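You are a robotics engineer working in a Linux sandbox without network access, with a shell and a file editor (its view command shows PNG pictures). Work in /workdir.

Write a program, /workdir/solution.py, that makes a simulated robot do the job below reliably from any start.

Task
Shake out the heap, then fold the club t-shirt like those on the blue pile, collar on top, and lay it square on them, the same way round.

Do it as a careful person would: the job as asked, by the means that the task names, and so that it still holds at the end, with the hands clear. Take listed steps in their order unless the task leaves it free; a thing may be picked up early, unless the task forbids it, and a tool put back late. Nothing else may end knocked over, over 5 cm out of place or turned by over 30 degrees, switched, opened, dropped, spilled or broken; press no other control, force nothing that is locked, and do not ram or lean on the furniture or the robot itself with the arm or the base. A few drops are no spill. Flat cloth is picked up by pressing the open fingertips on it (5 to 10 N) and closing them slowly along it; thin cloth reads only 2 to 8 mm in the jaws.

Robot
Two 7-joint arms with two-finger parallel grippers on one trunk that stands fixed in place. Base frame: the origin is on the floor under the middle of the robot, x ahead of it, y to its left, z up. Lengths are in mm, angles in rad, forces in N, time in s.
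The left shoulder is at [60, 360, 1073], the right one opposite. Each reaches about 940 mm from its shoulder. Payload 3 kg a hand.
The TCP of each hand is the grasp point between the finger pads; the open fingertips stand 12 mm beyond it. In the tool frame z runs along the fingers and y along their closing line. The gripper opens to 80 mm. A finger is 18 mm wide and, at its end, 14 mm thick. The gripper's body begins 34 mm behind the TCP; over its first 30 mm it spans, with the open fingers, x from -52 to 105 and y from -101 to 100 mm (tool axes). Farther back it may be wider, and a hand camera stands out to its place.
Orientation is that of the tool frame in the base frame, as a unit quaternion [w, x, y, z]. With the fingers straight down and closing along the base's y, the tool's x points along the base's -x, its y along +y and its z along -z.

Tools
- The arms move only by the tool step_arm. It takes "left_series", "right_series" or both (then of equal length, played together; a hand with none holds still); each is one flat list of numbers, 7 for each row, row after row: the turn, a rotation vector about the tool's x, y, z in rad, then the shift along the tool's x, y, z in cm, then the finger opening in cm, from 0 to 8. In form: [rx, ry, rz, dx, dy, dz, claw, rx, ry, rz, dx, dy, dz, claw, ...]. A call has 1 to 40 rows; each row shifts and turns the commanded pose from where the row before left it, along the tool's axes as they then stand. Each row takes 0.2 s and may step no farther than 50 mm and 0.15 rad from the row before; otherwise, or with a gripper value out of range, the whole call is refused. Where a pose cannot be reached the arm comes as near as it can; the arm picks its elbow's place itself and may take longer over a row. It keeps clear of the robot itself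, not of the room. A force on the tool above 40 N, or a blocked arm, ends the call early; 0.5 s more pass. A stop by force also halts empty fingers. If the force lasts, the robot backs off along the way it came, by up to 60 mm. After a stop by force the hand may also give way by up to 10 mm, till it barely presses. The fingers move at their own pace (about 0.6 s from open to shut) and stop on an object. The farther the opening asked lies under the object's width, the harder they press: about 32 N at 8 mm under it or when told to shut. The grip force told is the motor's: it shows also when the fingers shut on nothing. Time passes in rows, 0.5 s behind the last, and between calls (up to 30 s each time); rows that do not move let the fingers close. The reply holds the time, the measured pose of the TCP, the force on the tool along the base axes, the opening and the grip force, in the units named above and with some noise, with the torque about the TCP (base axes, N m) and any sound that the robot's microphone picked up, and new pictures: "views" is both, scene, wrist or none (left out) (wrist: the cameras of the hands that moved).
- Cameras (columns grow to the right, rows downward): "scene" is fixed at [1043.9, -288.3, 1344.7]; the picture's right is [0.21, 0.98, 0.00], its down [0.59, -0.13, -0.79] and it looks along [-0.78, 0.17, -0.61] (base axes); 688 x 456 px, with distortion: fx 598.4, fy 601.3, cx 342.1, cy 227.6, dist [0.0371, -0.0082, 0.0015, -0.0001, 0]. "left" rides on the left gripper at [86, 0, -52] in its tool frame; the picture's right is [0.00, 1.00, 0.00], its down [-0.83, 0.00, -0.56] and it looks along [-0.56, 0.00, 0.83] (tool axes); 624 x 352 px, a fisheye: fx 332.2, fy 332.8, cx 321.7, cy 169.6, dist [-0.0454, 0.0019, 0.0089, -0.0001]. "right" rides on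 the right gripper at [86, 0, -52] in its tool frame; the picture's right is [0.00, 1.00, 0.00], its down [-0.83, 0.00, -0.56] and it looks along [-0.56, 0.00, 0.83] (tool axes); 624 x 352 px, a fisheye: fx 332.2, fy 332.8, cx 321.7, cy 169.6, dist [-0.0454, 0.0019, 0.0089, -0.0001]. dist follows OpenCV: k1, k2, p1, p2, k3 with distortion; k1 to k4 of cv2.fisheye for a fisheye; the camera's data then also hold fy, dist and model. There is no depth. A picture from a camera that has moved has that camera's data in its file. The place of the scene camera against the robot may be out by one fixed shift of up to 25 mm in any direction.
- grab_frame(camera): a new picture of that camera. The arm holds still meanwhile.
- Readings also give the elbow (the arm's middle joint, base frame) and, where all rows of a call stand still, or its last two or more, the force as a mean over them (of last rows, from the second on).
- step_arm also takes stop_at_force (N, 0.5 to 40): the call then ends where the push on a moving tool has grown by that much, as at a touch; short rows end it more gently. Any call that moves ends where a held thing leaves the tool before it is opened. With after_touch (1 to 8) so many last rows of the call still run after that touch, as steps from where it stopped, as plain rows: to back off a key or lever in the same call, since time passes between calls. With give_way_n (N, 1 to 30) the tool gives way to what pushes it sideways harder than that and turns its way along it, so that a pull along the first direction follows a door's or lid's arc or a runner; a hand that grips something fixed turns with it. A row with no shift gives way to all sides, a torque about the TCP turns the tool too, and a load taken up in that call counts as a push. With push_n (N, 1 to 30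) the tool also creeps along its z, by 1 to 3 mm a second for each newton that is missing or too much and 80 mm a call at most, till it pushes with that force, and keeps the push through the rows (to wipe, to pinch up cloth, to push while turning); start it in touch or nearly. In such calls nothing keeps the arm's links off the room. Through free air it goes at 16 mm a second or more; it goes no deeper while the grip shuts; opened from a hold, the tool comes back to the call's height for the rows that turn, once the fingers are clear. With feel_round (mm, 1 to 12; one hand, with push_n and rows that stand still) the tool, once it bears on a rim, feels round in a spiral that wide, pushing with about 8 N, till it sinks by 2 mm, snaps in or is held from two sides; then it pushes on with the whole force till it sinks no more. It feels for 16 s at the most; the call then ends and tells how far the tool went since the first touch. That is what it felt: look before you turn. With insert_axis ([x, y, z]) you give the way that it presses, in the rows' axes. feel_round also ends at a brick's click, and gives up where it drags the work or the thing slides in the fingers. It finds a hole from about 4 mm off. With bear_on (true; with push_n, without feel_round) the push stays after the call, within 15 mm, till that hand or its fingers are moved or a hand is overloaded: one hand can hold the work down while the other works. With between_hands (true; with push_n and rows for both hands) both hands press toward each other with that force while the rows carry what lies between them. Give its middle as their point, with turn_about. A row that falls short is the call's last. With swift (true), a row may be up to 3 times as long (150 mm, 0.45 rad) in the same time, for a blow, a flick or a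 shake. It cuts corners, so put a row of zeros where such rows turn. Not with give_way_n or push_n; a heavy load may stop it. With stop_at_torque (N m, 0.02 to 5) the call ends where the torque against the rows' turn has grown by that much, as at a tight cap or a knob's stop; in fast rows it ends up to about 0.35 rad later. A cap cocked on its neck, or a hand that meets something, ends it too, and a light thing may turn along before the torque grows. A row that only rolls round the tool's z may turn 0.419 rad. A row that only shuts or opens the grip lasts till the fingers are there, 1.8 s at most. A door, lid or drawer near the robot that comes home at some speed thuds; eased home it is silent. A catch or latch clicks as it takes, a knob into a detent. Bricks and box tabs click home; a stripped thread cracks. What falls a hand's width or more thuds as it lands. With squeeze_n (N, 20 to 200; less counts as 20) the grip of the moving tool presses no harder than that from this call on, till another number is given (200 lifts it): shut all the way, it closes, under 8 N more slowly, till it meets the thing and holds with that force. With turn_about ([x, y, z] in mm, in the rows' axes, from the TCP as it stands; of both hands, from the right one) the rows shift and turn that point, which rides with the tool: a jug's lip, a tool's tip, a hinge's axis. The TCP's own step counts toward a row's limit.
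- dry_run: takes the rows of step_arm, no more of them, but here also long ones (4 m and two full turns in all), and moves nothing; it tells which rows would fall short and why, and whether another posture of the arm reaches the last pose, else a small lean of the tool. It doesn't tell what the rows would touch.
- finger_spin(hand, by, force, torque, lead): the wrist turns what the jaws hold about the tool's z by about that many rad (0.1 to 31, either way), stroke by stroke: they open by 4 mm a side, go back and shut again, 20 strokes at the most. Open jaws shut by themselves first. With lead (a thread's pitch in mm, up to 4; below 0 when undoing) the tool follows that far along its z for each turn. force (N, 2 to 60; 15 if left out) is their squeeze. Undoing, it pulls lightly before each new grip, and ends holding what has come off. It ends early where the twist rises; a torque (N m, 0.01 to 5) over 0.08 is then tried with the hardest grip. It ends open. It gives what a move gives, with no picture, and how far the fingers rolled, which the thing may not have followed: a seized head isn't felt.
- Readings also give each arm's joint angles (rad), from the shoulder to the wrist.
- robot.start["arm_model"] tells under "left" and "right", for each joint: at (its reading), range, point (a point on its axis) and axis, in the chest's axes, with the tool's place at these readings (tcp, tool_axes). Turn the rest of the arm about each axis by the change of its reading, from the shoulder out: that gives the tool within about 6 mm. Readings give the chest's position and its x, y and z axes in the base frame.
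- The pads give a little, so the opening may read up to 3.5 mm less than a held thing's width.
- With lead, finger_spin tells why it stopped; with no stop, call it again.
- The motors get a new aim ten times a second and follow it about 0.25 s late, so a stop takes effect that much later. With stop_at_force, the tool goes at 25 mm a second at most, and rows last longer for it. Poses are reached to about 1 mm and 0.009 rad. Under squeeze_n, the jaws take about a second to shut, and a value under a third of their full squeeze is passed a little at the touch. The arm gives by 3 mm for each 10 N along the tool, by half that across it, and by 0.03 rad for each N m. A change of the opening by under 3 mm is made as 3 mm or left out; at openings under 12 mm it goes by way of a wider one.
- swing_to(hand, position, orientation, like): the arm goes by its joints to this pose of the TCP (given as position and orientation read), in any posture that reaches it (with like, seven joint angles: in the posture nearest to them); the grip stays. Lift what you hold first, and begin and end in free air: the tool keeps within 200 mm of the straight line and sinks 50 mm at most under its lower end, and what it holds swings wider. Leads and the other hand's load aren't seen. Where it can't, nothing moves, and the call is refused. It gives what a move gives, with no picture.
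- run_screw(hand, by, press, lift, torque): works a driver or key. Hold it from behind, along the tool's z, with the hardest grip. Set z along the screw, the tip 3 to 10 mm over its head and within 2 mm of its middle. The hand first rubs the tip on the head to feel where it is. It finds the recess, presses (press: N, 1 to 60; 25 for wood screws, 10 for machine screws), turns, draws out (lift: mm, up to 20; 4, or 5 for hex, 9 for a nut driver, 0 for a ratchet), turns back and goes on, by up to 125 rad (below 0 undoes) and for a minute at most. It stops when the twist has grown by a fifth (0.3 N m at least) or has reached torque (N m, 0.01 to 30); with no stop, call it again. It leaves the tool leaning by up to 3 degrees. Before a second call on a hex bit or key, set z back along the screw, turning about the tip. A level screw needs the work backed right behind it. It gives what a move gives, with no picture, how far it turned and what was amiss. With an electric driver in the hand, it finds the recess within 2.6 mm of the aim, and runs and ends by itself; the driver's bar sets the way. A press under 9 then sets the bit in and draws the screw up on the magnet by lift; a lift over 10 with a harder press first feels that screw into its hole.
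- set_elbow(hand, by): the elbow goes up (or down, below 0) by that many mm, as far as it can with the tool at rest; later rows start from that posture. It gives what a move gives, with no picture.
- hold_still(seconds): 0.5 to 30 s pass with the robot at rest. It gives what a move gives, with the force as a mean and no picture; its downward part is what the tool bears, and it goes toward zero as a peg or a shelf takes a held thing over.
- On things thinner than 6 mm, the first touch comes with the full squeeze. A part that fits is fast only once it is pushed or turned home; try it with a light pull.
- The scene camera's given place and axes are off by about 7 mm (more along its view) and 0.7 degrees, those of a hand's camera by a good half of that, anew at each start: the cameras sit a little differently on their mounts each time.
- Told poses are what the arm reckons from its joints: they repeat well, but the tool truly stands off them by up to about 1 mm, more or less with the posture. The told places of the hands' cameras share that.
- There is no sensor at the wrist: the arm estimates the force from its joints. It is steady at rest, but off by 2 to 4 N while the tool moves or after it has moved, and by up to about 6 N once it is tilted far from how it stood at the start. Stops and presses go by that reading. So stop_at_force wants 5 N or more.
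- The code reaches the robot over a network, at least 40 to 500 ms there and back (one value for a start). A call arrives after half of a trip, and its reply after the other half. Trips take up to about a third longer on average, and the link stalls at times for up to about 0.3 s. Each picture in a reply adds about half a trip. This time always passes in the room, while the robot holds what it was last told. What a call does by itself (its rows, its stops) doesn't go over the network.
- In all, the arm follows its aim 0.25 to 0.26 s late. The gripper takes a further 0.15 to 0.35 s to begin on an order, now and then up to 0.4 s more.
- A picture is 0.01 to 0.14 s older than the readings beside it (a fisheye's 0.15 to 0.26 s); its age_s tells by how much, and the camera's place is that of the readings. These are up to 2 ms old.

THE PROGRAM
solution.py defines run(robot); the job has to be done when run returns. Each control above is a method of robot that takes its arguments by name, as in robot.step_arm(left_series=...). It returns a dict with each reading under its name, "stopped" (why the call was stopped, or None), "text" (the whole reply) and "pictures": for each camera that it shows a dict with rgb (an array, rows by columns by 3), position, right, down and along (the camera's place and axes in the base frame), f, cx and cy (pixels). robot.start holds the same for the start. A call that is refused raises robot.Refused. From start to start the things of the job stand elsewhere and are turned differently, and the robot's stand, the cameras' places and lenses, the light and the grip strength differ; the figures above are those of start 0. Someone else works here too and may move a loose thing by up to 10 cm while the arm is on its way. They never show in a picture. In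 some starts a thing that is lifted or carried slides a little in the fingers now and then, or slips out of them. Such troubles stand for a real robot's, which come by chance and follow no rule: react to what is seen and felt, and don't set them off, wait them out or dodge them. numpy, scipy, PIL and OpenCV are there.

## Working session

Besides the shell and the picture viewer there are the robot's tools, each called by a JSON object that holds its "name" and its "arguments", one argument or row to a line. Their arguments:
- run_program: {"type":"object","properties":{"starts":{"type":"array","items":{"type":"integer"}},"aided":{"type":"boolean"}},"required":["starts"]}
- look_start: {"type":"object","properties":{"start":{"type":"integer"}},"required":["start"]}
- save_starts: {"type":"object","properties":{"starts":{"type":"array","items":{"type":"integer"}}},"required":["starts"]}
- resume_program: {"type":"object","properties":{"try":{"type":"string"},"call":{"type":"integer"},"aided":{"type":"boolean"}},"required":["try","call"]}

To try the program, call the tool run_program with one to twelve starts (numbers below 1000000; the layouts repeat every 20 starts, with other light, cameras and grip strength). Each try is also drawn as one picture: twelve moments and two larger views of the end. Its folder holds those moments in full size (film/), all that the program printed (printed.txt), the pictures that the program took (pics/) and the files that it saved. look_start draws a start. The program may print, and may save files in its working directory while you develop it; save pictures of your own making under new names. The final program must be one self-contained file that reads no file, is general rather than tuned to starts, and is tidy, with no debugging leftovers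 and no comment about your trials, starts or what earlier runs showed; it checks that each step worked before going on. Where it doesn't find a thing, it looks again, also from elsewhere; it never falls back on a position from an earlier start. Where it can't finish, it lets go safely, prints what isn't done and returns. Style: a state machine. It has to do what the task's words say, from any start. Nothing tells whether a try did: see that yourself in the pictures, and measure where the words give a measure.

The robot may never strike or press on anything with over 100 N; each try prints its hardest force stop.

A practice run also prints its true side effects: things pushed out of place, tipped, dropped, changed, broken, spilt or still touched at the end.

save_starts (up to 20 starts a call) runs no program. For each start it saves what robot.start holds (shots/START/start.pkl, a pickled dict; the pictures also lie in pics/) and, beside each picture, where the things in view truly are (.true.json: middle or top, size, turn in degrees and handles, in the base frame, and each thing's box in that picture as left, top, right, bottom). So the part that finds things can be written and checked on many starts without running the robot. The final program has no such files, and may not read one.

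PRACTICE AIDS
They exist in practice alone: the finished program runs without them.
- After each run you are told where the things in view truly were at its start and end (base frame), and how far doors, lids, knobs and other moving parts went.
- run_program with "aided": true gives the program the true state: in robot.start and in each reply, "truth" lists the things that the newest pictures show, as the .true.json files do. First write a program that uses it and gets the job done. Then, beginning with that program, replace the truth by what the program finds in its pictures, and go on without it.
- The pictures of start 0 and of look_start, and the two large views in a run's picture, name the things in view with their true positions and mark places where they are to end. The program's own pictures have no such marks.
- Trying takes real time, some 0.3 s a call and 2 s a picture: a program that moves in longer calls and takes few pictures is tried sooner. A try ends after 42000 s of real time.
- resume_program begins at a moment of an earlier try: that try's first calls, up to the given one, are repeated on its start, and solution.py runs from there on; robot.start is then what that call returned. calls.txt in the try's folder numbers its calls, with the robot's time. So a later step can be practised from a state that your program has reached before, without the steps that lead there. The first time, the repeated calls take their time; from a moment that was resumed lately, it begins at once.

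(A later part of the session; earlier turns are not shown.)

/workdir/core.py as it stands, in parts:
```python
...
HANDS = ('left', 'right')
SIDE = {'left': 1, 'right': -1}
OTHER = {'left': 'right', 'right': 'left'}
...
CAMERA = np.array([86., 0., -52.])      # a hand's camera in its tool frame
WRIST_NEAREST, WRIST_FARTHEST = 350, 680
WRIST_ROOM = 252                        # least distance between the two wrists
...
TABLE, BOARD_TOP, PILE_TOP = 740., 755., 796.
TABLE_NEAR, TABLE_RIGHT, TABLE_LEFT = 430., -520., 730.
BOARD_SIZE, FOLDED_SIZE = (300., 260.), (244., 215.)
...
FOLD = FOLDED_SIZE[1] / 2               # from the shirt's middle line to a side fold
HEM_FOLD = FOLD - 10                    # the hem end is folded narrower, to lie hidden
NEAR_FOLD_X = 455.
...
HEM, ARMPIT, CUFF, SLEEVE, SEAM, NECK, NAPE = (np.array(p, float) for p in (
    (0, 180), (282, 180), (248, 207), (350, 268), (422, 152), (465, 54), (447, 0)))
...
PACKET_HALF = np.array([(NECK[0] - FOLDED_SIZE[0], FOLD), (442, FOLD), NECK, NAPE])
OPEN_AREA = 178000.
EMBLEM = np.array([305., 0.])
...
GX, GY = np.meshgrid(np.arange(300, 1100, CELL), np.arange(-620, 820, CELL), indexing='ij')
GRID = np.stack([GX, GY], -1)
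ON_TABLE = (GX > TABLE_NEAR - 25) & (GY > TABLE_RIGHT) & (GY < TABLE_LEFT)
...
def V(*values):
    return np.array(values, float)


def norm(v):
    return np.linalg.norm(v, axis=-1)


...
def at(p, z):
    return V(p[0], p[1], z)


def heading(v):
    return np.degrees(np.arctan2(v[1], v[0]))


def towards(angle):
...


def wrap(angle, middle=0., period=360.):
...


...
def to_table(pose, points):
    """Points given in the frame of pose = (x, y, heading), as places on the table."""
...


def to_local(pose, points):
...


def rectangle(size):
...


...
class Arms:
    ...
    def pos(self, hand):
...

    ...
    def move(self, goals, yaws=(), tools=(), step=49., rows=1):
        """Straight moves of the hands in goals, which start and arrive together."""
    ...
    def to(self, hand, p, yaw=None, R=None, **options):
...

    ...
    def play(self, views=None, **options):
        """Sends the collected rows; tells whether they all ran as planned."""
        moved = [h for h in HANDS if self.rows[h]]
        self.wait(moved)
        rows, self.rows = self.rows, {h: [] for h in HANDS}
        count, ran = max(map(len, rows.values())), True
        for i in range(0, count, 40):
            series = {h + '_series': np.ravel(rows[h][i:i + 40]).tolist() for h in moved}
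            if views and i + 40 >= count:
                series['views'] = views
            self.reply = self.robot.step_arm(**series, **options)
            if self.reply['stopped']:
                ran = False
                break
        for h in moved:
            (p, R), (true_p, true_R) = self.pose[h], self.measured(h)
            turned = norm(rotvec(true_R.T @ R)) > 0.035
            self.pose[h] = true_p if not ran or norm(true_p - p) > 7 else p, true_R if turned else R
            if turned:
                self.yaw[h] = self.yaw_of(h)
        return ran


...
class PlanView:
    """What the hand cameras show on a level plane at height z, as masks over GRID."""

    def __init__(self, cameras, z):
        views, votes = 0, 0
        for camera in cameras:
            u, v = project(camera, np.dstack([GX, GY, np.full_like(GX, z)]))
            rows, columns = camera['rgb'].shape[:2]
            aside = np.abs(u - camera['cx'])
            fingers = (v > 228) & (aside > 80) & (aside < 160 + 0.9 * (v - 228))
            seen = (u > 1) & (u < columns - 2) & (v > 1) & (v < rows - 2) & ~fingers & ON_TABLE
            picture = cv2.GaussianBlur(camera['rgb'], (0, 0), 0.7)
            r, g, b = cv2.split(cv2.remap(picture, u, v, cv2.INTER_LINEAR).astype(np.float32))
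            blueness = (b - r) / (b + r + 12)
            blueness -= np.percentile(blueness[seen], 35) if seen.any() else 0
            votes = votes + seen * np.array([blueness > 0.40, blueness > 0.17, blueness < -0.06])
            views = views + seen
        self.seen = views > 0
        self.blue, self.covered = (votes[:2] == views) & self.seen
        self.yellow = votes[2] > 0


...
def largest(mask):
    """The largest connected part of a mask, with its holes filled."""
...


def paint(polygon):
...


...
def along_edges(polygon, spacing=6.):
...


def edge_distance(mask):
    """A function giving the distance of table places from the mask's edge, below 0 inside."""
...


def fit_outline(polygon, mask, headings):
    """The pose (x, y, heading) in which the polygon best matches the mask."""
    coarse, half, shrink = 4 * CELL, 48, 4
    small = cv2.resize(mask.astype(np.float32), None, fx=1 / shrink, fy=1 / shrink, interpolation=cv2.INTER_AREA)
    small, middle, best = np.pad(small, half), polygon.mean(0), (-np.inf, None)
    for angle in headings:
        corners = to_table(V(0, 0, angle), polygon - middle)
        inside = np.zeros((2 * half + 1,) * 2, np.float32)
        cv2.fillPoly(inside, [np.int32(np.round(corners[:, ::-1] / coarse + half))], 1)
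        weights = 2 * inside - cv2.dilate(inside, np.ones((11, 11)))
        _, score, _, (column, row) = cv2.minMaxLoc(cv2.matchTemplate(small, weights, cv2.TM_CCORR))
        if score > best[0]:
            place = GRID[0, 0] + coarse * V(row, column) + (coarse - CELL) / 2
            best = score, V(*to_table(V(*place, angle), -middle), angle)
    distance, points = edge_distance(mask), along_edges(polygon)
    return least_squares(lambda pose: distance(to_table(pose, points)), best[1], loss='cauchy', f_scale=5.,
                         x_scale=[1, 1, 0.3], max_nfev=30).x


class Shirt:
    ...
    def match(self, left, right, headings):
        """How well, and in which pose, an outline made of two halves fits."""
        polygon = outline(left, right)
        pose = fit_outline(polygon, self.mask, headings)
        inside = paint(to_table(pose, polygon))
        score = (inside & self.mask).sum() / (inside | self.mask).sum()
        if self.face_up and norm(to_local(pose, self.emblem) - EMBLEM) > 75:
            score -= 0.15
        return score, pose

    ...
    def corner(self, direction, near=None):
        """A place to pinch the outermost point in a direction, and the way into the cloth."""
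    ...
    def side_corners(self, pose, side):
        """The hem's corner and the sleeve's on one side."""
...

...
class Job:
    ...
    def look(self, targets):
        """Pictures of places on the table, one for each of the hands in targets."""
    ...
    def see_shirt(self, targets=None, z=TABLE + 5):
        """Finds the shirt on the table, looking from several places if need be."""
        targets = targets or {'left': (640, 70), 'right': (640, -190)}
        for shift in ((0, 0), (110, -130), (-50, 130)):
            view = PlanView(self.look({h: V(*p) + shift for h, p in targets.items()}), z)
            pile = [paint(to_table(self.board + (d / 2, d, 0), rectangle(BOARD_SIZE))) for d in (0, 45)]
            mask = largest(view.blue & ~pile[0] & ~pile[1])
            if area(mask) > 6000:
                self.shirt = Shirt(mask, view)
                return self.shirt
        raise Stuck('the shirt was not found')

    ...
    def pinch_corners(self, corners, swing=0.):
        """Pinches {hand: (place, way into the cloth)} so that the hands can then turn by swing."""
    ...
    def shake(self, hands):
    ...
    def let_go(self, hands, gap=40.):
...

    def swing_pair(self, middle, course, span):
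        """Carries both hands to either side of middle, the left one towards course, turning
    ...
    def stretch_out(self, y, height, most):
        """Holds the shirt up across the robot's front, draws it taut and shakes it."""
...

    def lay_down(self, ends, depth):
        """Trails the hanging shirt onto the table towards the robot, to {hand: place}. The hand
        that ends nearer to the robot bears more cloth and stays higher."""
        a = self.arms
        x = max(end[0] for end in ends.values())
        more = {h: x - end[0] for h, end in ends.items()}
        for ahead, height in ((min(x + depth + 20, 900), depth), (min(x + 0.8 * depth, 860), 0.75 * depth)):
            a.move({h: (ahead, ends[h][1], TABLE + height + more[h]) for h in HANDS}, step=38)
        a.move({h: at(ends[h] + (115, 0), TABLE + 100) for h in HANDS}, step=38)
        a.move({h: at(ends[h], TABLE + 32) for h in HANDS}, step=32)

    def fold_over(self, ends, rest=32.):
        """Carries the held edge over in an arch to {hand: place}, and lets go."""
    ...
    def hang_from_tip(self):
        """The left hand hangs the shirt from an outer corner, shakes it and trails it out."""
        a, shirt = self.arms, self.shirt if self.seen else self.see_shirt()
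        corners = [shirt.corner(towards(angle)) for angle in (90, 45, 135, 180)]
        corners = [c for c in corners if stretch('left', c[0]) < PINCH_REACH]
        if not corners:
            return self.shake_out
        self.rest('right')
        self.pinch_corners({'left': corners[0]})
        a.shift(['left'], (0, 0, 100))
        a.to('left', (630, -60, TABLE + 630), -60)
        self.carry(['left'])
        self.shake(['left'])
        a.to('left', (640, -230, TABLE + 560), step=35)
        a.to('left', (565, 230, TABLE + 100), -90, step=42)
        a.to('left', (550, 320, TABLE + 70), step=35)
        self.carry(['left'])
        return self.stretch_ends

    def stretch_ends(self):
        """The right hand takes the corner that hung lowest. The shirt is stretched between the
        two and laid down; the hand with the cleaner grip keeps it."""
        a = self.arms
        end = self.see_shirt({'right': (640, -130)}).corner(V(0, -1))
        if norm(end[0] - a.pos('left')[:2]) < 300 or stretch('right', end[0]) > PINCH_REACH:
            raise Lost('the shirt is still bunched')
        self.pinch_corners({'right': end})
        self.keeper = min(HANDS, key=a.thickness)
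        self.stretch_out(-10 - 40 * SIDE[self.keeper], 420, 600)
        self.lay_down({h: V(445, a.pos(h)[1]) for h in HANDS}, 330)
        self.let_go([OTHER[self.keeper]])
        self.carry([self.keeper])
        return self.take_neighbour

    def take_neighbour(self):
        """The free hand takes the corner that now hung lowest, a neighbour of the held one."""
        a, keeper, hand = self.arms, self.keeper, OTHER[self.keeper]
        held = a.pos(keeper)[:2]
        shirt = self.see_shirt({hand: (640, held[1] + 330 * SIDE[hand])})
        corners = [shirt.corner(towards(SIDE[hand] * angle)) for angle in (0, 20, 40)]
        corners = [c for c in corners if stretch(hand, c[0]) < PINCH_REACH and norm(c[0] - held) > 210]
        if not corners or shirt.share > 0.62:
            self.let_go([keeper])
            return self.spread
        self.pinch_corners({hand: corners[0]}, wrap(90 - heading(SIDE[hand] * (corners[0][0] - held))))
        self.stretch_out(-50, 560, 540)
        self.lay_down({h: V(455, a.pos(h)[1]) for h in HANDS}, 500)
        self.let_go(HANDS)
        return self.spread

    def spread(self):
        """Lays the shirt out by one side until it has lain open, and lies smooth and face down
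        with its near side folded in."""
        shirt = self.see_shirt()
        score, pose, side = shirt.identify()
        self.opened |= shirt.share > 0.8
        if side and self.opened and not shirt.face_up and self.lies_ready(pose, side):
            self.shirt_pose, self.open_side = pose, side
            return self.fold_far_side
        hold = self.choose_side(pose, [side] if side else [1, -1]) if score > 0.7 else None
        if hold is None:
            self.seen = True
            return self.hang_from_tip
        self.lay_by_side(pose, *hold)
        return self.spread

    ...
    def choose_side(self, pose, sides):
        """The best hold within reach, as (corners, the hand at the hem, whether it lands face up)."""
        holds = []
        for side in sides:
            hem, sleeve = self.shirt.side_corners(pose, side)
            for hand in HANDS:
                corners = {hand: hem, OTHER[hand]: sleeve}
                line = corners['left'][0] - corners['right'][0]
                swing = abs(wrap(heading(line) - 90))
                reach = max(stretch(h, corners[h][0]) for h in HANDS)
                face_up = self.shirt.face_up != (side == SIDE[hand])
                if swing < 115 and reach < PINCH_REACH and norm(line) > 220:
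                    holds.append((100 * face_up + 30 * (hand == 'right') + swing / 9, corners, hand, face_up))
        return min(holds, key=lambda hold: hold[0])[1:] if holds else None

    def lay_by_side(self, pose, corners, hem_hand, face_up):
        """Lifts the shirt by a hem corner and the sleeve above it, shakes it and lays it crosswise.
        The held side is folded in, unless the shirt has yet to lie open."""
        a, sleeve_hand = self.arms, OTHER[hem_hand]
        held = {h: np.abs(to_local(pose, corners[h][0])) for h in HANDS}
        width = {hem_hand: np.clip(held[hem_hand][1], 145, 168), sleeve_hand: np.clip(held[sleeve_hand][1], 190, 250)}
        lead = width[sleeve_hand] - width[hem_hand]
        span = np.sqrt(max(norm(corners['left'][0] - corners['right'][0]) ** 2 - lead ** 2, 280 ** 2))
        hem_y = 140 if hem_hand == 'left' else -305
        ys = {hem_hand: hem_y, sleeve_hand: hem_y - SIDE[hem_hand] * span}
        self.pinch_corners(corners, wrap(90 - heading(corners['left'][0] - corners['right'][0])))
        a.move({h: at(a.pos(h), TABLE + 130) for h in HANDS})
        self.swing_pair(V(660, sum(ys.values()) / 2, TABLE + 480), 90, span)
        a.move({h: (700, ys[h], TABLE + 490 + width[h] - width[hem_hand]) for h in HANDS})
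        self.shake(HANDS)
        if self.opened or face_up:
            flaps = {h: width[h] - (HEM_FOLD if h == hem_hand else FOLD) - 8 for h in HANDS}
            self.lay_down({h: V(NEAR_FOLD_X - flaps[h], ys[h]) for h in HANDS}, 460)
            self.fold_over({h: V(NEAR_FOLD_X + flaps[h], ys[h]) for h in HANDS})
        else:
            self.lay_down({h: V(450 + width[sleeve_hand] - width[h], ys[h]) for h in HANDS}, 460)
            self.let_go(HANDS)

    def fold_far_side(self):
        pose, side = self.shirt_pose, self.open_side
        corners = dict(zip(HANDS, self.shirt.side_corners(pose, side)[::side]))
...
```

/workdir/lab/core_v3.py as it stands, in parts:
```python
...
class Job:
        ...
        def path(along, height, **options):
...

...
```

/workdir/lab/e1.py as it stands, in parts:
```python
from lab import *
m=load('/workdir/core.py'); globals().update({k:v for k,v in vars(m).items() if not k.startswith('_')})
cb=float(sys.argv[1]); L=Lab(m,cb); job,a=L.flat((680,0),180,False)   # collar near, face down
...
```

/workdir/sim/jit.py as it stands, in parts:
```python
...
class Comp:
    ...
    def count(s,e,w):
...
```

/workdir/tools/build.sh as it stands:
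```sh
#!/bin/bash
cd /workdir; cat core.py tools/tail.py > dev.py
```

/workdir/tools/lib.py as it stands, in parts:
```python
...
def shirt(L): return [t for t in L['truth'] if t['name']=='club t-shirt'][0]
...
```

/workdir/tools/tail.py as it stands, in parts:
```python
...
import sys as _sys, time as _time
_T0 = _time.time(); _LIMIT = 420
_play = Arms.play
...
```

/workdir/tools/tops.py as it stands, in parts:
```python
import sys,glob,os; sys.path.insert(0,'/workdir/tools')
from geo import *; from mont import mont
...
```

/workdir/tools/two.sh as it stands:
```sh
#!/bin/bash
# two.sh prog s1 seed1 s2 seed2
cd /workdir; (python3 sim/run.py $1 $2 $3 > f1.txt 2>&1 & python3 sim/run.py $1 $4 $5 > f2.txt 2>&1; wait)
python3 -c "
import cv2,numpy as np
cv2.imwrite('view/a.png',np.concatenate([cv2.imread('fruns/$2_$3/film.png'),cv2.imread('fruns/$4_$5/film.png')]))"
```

View /workdir/view/a.png

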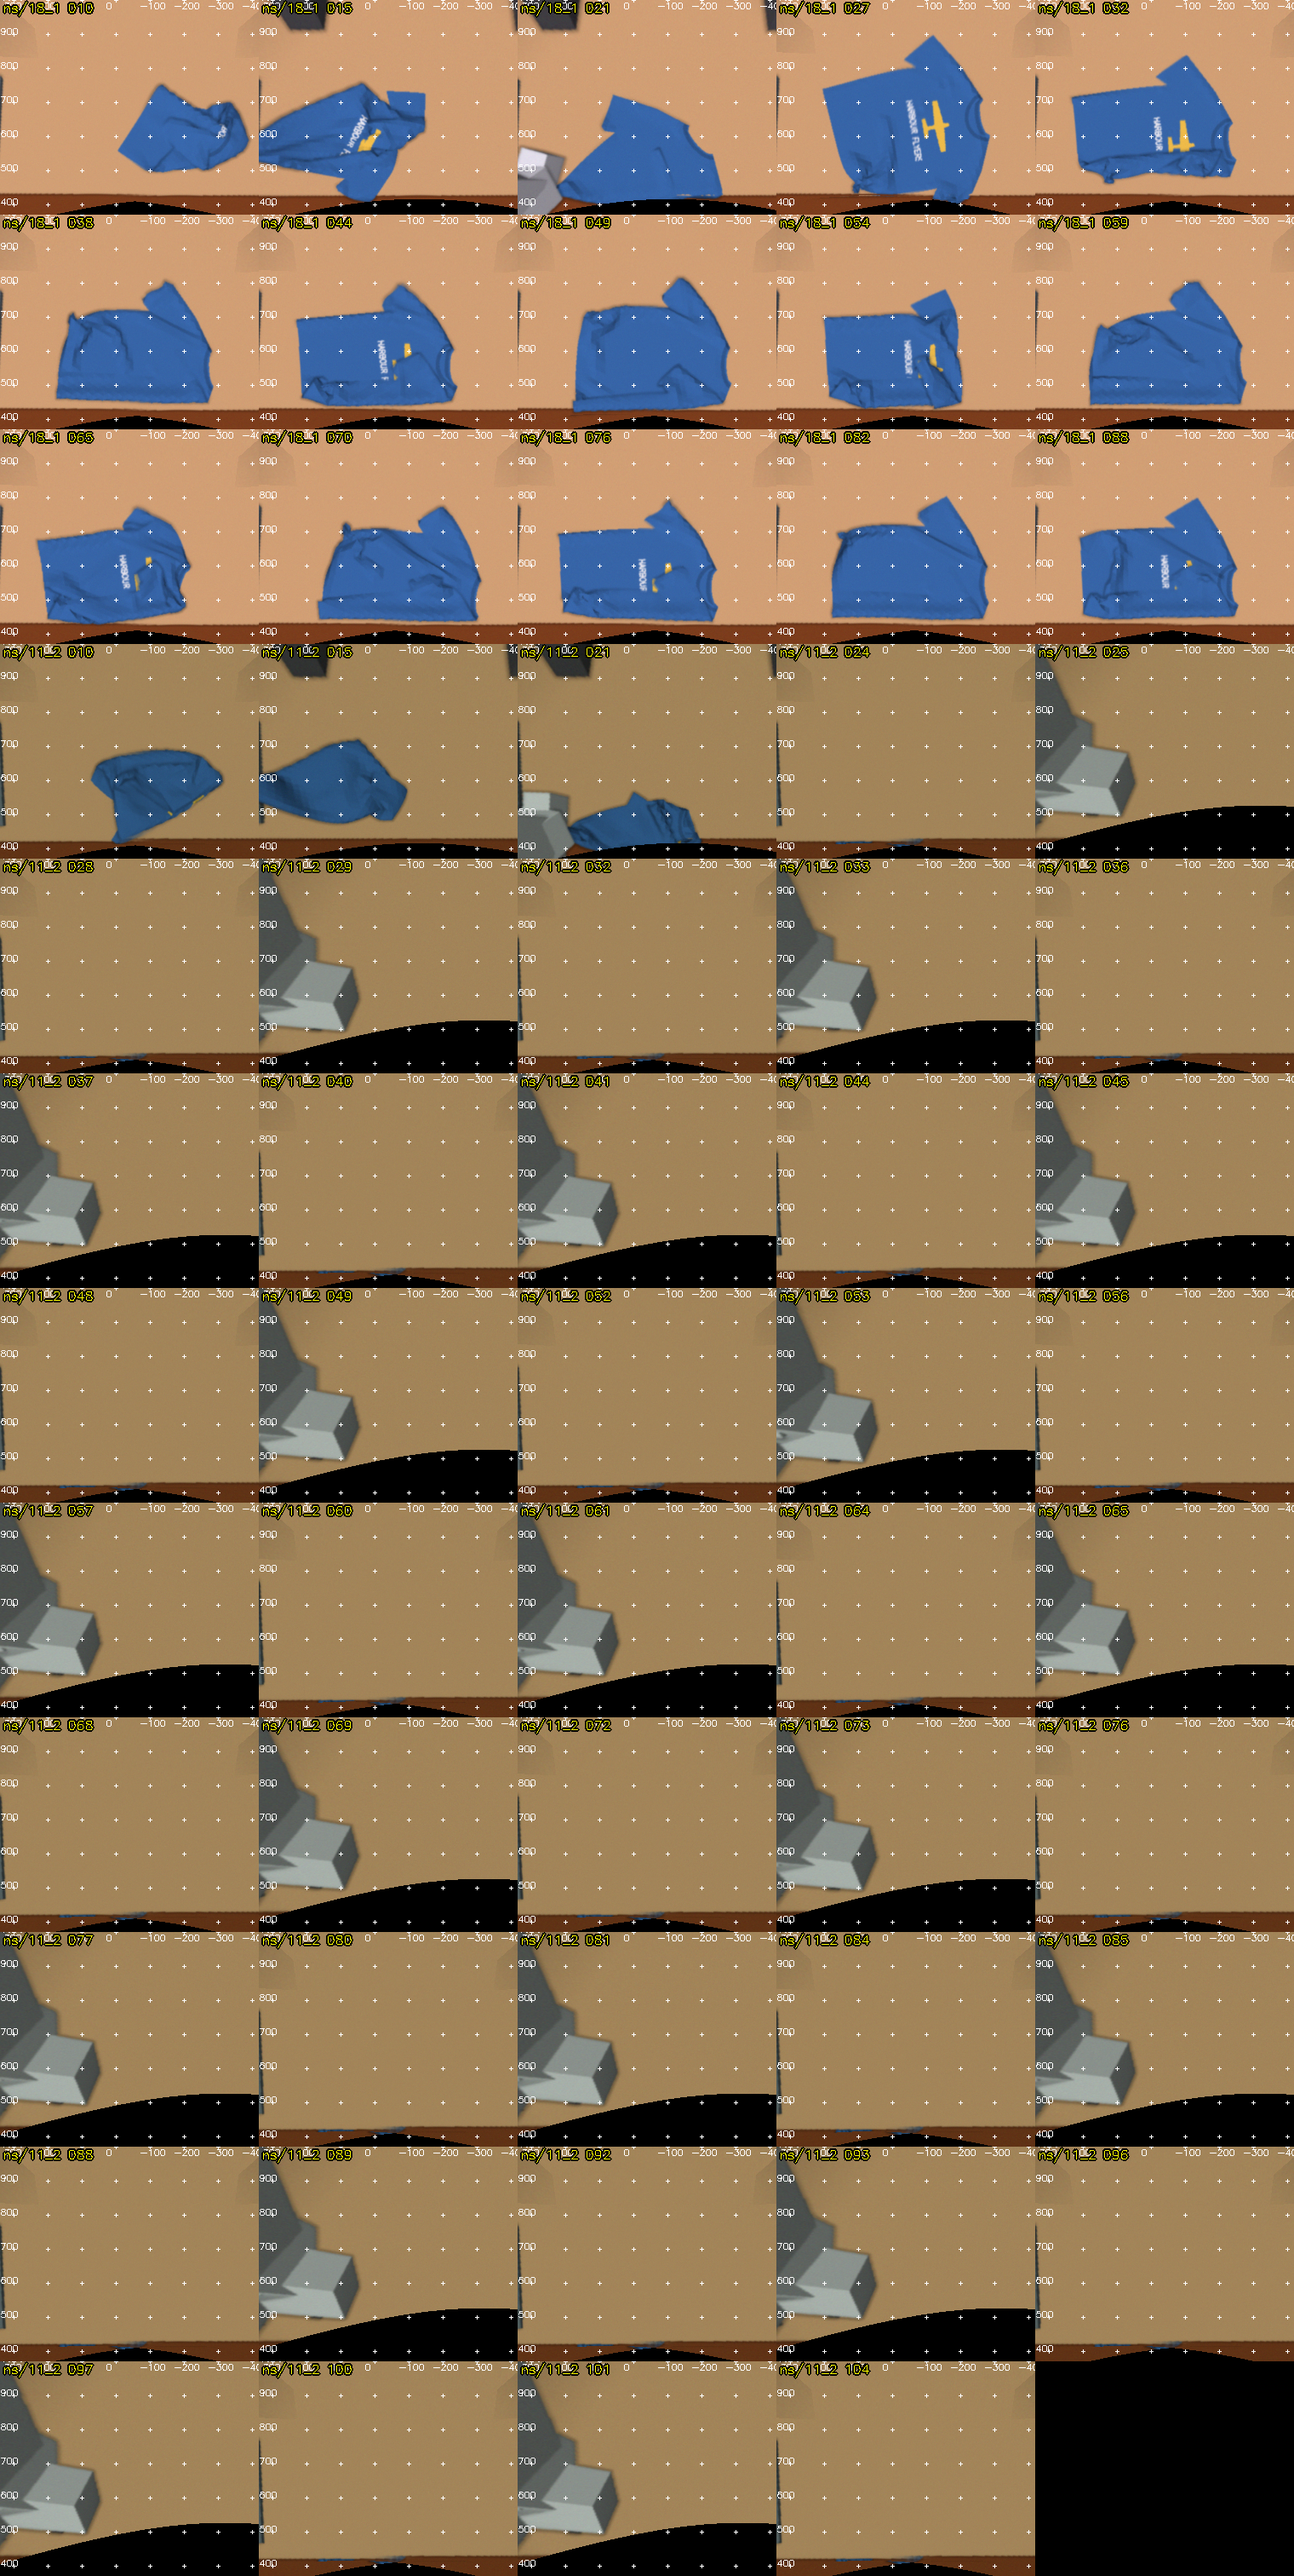

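```bash
cd /workdir; cat > tools/ed.py <<'E'
def edit(path,*pairs):
    s=open(path).read()
    for a,b in zip(pairs[::2],pairs[1::2]):
        assert s.count(a)==1,(s.count(a),a[:80])
        s=s.replace(a,b)
    open(path,'w').write(s)
def swap(path,name,new,indent='    '):
    """replace the def called name"""
    import re
    s=open(path).read(); m=re.search(rf'^{indent}def {name}\(.*?(?=^{indent}def |^{indent}# ----|^\S|\Z)' if indent else rf'^def {name}\(.*?\n(?=\n\n\S|\Z)',s,re.S|re.M); assert m,name
    tail=len(m.group(0))-len(m.group(0).rstrip('\n'))
    open(path,'w').write(s[:m.start()]+(new.strip('\n')+'\n'*tail if new else '')+s[m.end():])
E
python3 - <<'E'
import sys; sys.path.insert(0,'/workdir/tools'); from ed import *
f='/workdir/core.py'
edit(f,'WRIST_NEAREST, WRIST_FARTHEST = 350, 680','WRIST_NEAREST, WRIST_FARTHEST = 350, 690',
'OPEN_AREA = 178000.','OPEN_AREA = 176600.',
'> 0.035','> 0.015',
'norm(true_p - p) > 7 else','norm(true_p - p) > 6 else',
'''    """What the hand cameras show on a level plane at height z, as masks over GRID."""

    def __init__(self, cameras, z):''','''    """What the hand cameras show on a level plane at height z, as masks over GRID. If the
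    board's pose is given, what the pile on it hides is left out."""

    def __init__(self, cameras, z, board=None):''',
'''& ~fingers & ON_TABLE
''','''& ~fingers & ON_TABLE
            if board is not None:
                foot, eye = to_table(board, rectangle(V(*FOLDED_SIZE) + 36)), V(*camera['position'])
                top = eye[:2] + (foot - eye[:2]) * (eye[2] - z) / (eye[2] - PILE_TOP)
                seen &= ~paint(cv2.convexHull(np.float32([*foot, *top]))[:, 0])
''',
'''    distance, points = edge_distance(mask), along_edges(polygon)
''','''    distance, points = edge_distance(mask), along_edges(polygon)
    points = points[to_table(best[1], points)[:, 0] > TABLE_NEAR]
''',
'''        score = (inside & self.mask).sum() / (inside | self.mask).sum()
''','''        score = (inside & self.mask).sum() / np.where(GX > TABLE_NEAR, inside | self.mask, 0.3 * inside).sum()
''',
'''            view = PlanView(self.look({h: V(*p) + shift for h, p in targets.items()}), z)
            pile = [paint(to_table(self.board + (d / 2, d, 0), rectangle(BOARD_SIZE))) for d in (0, 45)]
            mask = largest(view.blue & ~pile[0] & ~pile[1])
''','''            view = PlanView(self.look({h: V(*p) + shift for h, p in targets.items()}), z, self.board)
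            mask = largest(view.blue)
''',
'((0, 0), (110, -130), (-50, 130))','((0, 0), (70, -130), (-60, 130))',
'''        a.to('left', (640, -230, TABLE + 560), step=35)
        a.to('left', (565, 230, TABLE + 100), -90, step=42)
        a.to('left', (550, 320, TABLE + 70), step=35)''','''        a.to('left', (660, -220, TABLE + 560), step=35)
        a.to('left', (620, 240, TABLE + 100), -90, step=42)
        a.to('left', (610, 330, TABLE + 70), step=35)''',
'''        self.stretch_out(-10 - 40 * SIDE[self.keeper], 420, 600)
        self.lay_down({h: V(445, a.pos(h)[1]) for h in HANDS}, 330)''','''        self.stretch_out(-30, 400, 600)
        self.lay_away({h: V(790, a.pos(h)[1], TABLE + 32) for h in HANDS}, 340)''',
'''{hand: (640, held[1] + 330 * SIDE[hand])})
        corners = [shirt.corner(towards(SIDE[hand] * angle)) for angle in (0, 20, 40)]''','''{hand: (600, held[1] + 300 * SIDE[hand])})
        corners = [shirt.corner(towards(SIDE[hand] * angle)) for angle in (180, 160, 140)]''',
'''        self.stretch_out(-50, 560, 540)
        self.lay_down({h: V(455, a.pos(h)[1]) for h in HANDS}, 500)
''','''        self.stretch_out(-40, 560, 540)
        x, z = (910, TABLE + 90) if 325 < norm(a.span()) < 440 else (795, TABLE + 40)
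        self.lay_away({h: V(x, a.pos(h)[1], z) for h in HANDS}, 500)
''',
'''            hem, sleeve = self.shirt.side_corners(pose, side)
''','''            if to_table(pose, [HEM * (1, side), SLEEVE * (1, side)])[:, 0].min() < TABLE_NEAR - 60:
                continue
            hem, sleeve = self.shirt.side_corners(pose, side)
''',
"100 * face_up + 30","100 * (face_up == self.opened) + 30",
'''        """The best hold within reach, as (corners, the hand at the hem, whether it lands face up)."""''','''        """The best hold within reach, as (corners, the hand at the hem, whether the shirt will
        lie face up if it is laid towards the robot)."""''',
)
swap(f,'lay_down','''
    def lay_away(self, ends, depth):
        """Trails the hanging shirt onto the table away from the robot, to {hand: place}."""
        a = self.arms
        start = max(min(end[0] for end in ends.values()) - depth - 20, 380)
        a.move({h: (start, ends[h][1], TABLE + depth - 20) for h in HANDS}, step=40)
        a.move({h: at(ends[h] - (110, 0, 0), TABLE + 120) for h in HANDS}, step=40)
        a.move(ends, step=32)

    def lay_towards(self, ends, depth):
        """Trails the hanging shirt onto the table towards the robot, to {hand: place}. The hand
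        that ends nearer to the robot bears more cloth and stays higher."""
        a = self.arms
        x = max(end[0] for end in ends.values())
        a.move({h: (x + depth + 20, ends[h][1], TABLE + depth + x - ends[h][0]) for h in HANDS}, step=35)
        a.move({h: at(ends[h] + (125, 0), TABLE + 100) for h in HANDS}, step=38)
        a.move({h: at(ends[h], TABLE + 32) for h in HANDS}, step=30)
''')
swap(f,'lay_by_side','''
    def lay_by_side(self, pose, corners, hem_hand, face_up):
        """Lifts the shirt by a hem corner and the sleeve above it, shakes it and lays it crosswise.
        If it has lain open and will lie face down, the held side is folded in."""
        a, sleeve_hand = self.arms, OTHER[hem_hand]
        held = {h: np.abs(to_local(pose, corners[h][0])) for h in HANDS}
        width = {hem_hand: np.clip(held[hem_hand][1], 145, 168), sleeve_hand: np.clip(held[sleeve_hand][1], 190, 250)}
        line = corners['left'][0] - corners['right'][0]
        span = np.sqrt(max(norm(line) ** 2 - (width[sleeve_hand] - width[hem_hand]) ** 2, 290 ** 2))
        hem_y = 140 if hem_hand == 'left' else -305
        ys = {hem_hand: hem_y, sleeve_hand: hem_y - SIDE[hem_hand] * span}
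        self.pinch_corners(corners, wrap(90 - heading(line)))
        a.move({h: at(a.pos(h), TABLE + 130) for h in HANDS})
        self.swing_pair(V(640, sum(ys.values()) / 2, TABLE + 480), 90, span)
        a.move({h: (660, ys[h], TABLE + 490 + width[h] - width[hem_hand]) for h in HANDS})
        self.shake(HANDS)
        if self.opened and not face_up:
            flaps = {h: width[h] - (HEM_FOLD if h == hem_hand else FOLD) - 8 for h in HANDS}
            self.lay_towards({h: V(NEAR_FOLD_X - flaps[h], ys[h]) for h in HANDS}, 460)
            self.fold_over({h: V(NEAR_FOLD_X + flaps[h], ys[h]) for h in HANDS})
        else:
            x = 910 if hem_hand == 'left' else 870
            self.lay_away({h: V(x - width[sleeve_hand] + width[h], ys[h], TABLE + 90) for h in HANDS}, 480)
            self.let_go(HANDS)
''')
edit('/workdir/tools/tail.py','_LIMIT = 420','_LIMIT = 330')
E
tools/build.sh; time tools/two.sh dev.py 18 1 11 2; for f in f1.txt f2.txt; do grep -v '^ #\|own' $f | cut -c1-150 | head -44; done; python3 tools/tops.py fruns/18_1 fruns/11_2 a=14 s=3.3 c=6
```

```text
  board [648. 226.  13.] [([646.0, 224.0], 13)]
  board [625. 470.  -3.] [([624.0, 468.0], -3)]
== clear_table -> shake_out r4
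== shake_out -> shake_out r8
== shake_out -> hang_from_tip r23
== hang_from_tip -> stretch_ends r55
== stretch_ends -> take_neighbour r73
== take_neighbour -> spread r78
  fit 0.67 [916. 178. 229.] 0 up share 0.67
== spread -> hang_from_tip r81
== hang_from_tip -> stretch_ends r94
== stretch_ends -> take_neighbour r114
== take_neighbour -> spread r119
  fit 0.66 [921. 171. 225.] 0 up share 0.66
== spread -> hang_from_tip r121
== hang_from_tip -> stretch_ends r135
== stretch_ends -> take_neighbour r155
== take_neighbour -> spread r172
== spread -> spread r186
== spread -> hang_from_tip r195
== hang_from_tip -> stretch_ends r209
== stretch_ends -> take_neighbour r242
== take_neighbour -> spread r271
real 290 {'t': 333, 'awake': 262, 'lo': [127.0, -616.0], 'hi': [-14.0, -398.0], 'z': [-52.0, 447.0], 'neck': [90.0, -720.0], 'board': [-22.0, 244.0, -
Traceback (most recent call last):
  File "/workdir/sim/run.py", line 9, in <module>
    try: load(sys.argv[1]).run(r)
         ~~~~~~~~~~~~~~~~~~~~~^^^
  File "/workdir/dev.py", line 947, in run
    Job(robot).run()
    ~~~~~~~~~~~~~~^^
  File "/workdir/dev.py", line 935, in run
    following = state()
  File "/workdir/dev.py", line 970, in g
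    r = f(self, *a, **k); L = self.arms.reply if cls is Job else None
  File "/workdir/dev.py", line 785, in spread
    self.lay_by_side(pose, *hold)
    ~~~~~~~~~~~~~~~~^^^^^^^^^^^^^
  File "/workdir/dev.py", line 827, in lay_by_side
    self.swing_pair(V(640, sum(ys.values()) / 2, TABLE + 480), 90, span)
    ~~~~~~~~~~~~~~~^^^^^^^^^^^^^^^^^^^^^^^^^^^^^^^^^^^^^^^^^^^^^^^^^^^^^
  File "/workdir/dev.py", line 645, in swing_pair
    self.carry(HANDS)
    ~~~~~~~~~~^^^^^^^
== clear_table -> shake_out r5
== shake_out -> hang_from_tip r15
== hang_from_tip -> stretch_ends r36
== stretch_ends -> take_neighbour r53
== take_neighbour -> spread r55
== spread -> spread r69
== spread -> hang_from_tip r78
== hang_from_tip -> stretch_ends r95
== stretch_ends -> take_neighbour r120
== take_neighbour -> spread r144
  fit 0.93 [817. 200. 258.] 0 up share 0.93
== spread -> spread r162
== spread -> spread r184
  ready False [29.  9. 10.  7.  7.]
== spread -> spread r194
== spread -> spread r220
  ready False [ 5.  9. 24. 46. 47.]
== spread -> spread r233
== spread -> spread r263
  ready False [ 4.  7. 26. 40. 40.]
real 277 {'t': 333, 'awake': 253, 'lo': [112.0, -641.0], 'hi': [107.0, -408.0], 'z': [97.0, 519.0], 'neck': [107.0, -748.0], 'board': [-33.0, 249.0, 1
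Traceback (most recent call last):
  File "/workdir/sim/run.py", line 9, in <module>
    try: load(sys.argv[1]).run(r)
         ~~~~~~~~~~~~~~~~~~~~~^^^
  File "/workdir/dev.py", line 947, in run
    Job(robot).run()
    ~~~~~~~~~~~~~~^^
  File "/workdir/dev.py", line 935, in run
    following = state()
  File "/workdir/dev.py", line 970, in g
    r = f(self, *a, **k); L = self.arms.reply if cls is Job else None
  File "/workdir/dev.py", line 785, in spread
    self.lay_by_side(pose, *hold)
    ~~~~~~~~~~~~~~~~^^^^^^^^^^^^^
  File "/workdir/dev.py", line 829, in lay_by_side
    self.shake(HANDS)
    ~~~~~~~~~~^^^^^^^
  File "/workdir/dev.py", line 629, in shake
    self.carry(hands, swift=True)
    ~~~~~~~~~~^^^^^^^^^^^^^^^^^^^
real	4m53.720s
user	9m25.544s
sys	0m1.646s
```

```bash
cd /workdir; ls; ls tools lab sim runs fruns; wc -l core.py; nproc; free -g
```

```text
core.py
dev.py
f1.txt
f2.txt
fruns
lab
meter.txt
pics
runs
shots
sim
solution.py
start0
tools
view
fruns:
11_2
18_1

lab:
core_v3.py
dry.py
e1.py
e2.py
lab.py
masks.py
strip12.npy
strip18.npy

runs:
002_start3
003_start3
004_start0
004_start1
004_start2
004_start3
005_start6
005_start9
006_start11
006_start18
007_start0
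008_start0
exp006.py

sim:
cloth.py
fake.py
heaps
jit.py
kin.py
run.py

tools:
__pycache__
build.sh
ed.py
geo.py
lib.py
meter.py
mont.py
tail.py
tops.py
two.sh
947 core.py
2
               total        used        free      shared  buff/cache   available
Mem:               3           0           3           0           0           3
Swap:              0           0           0
```

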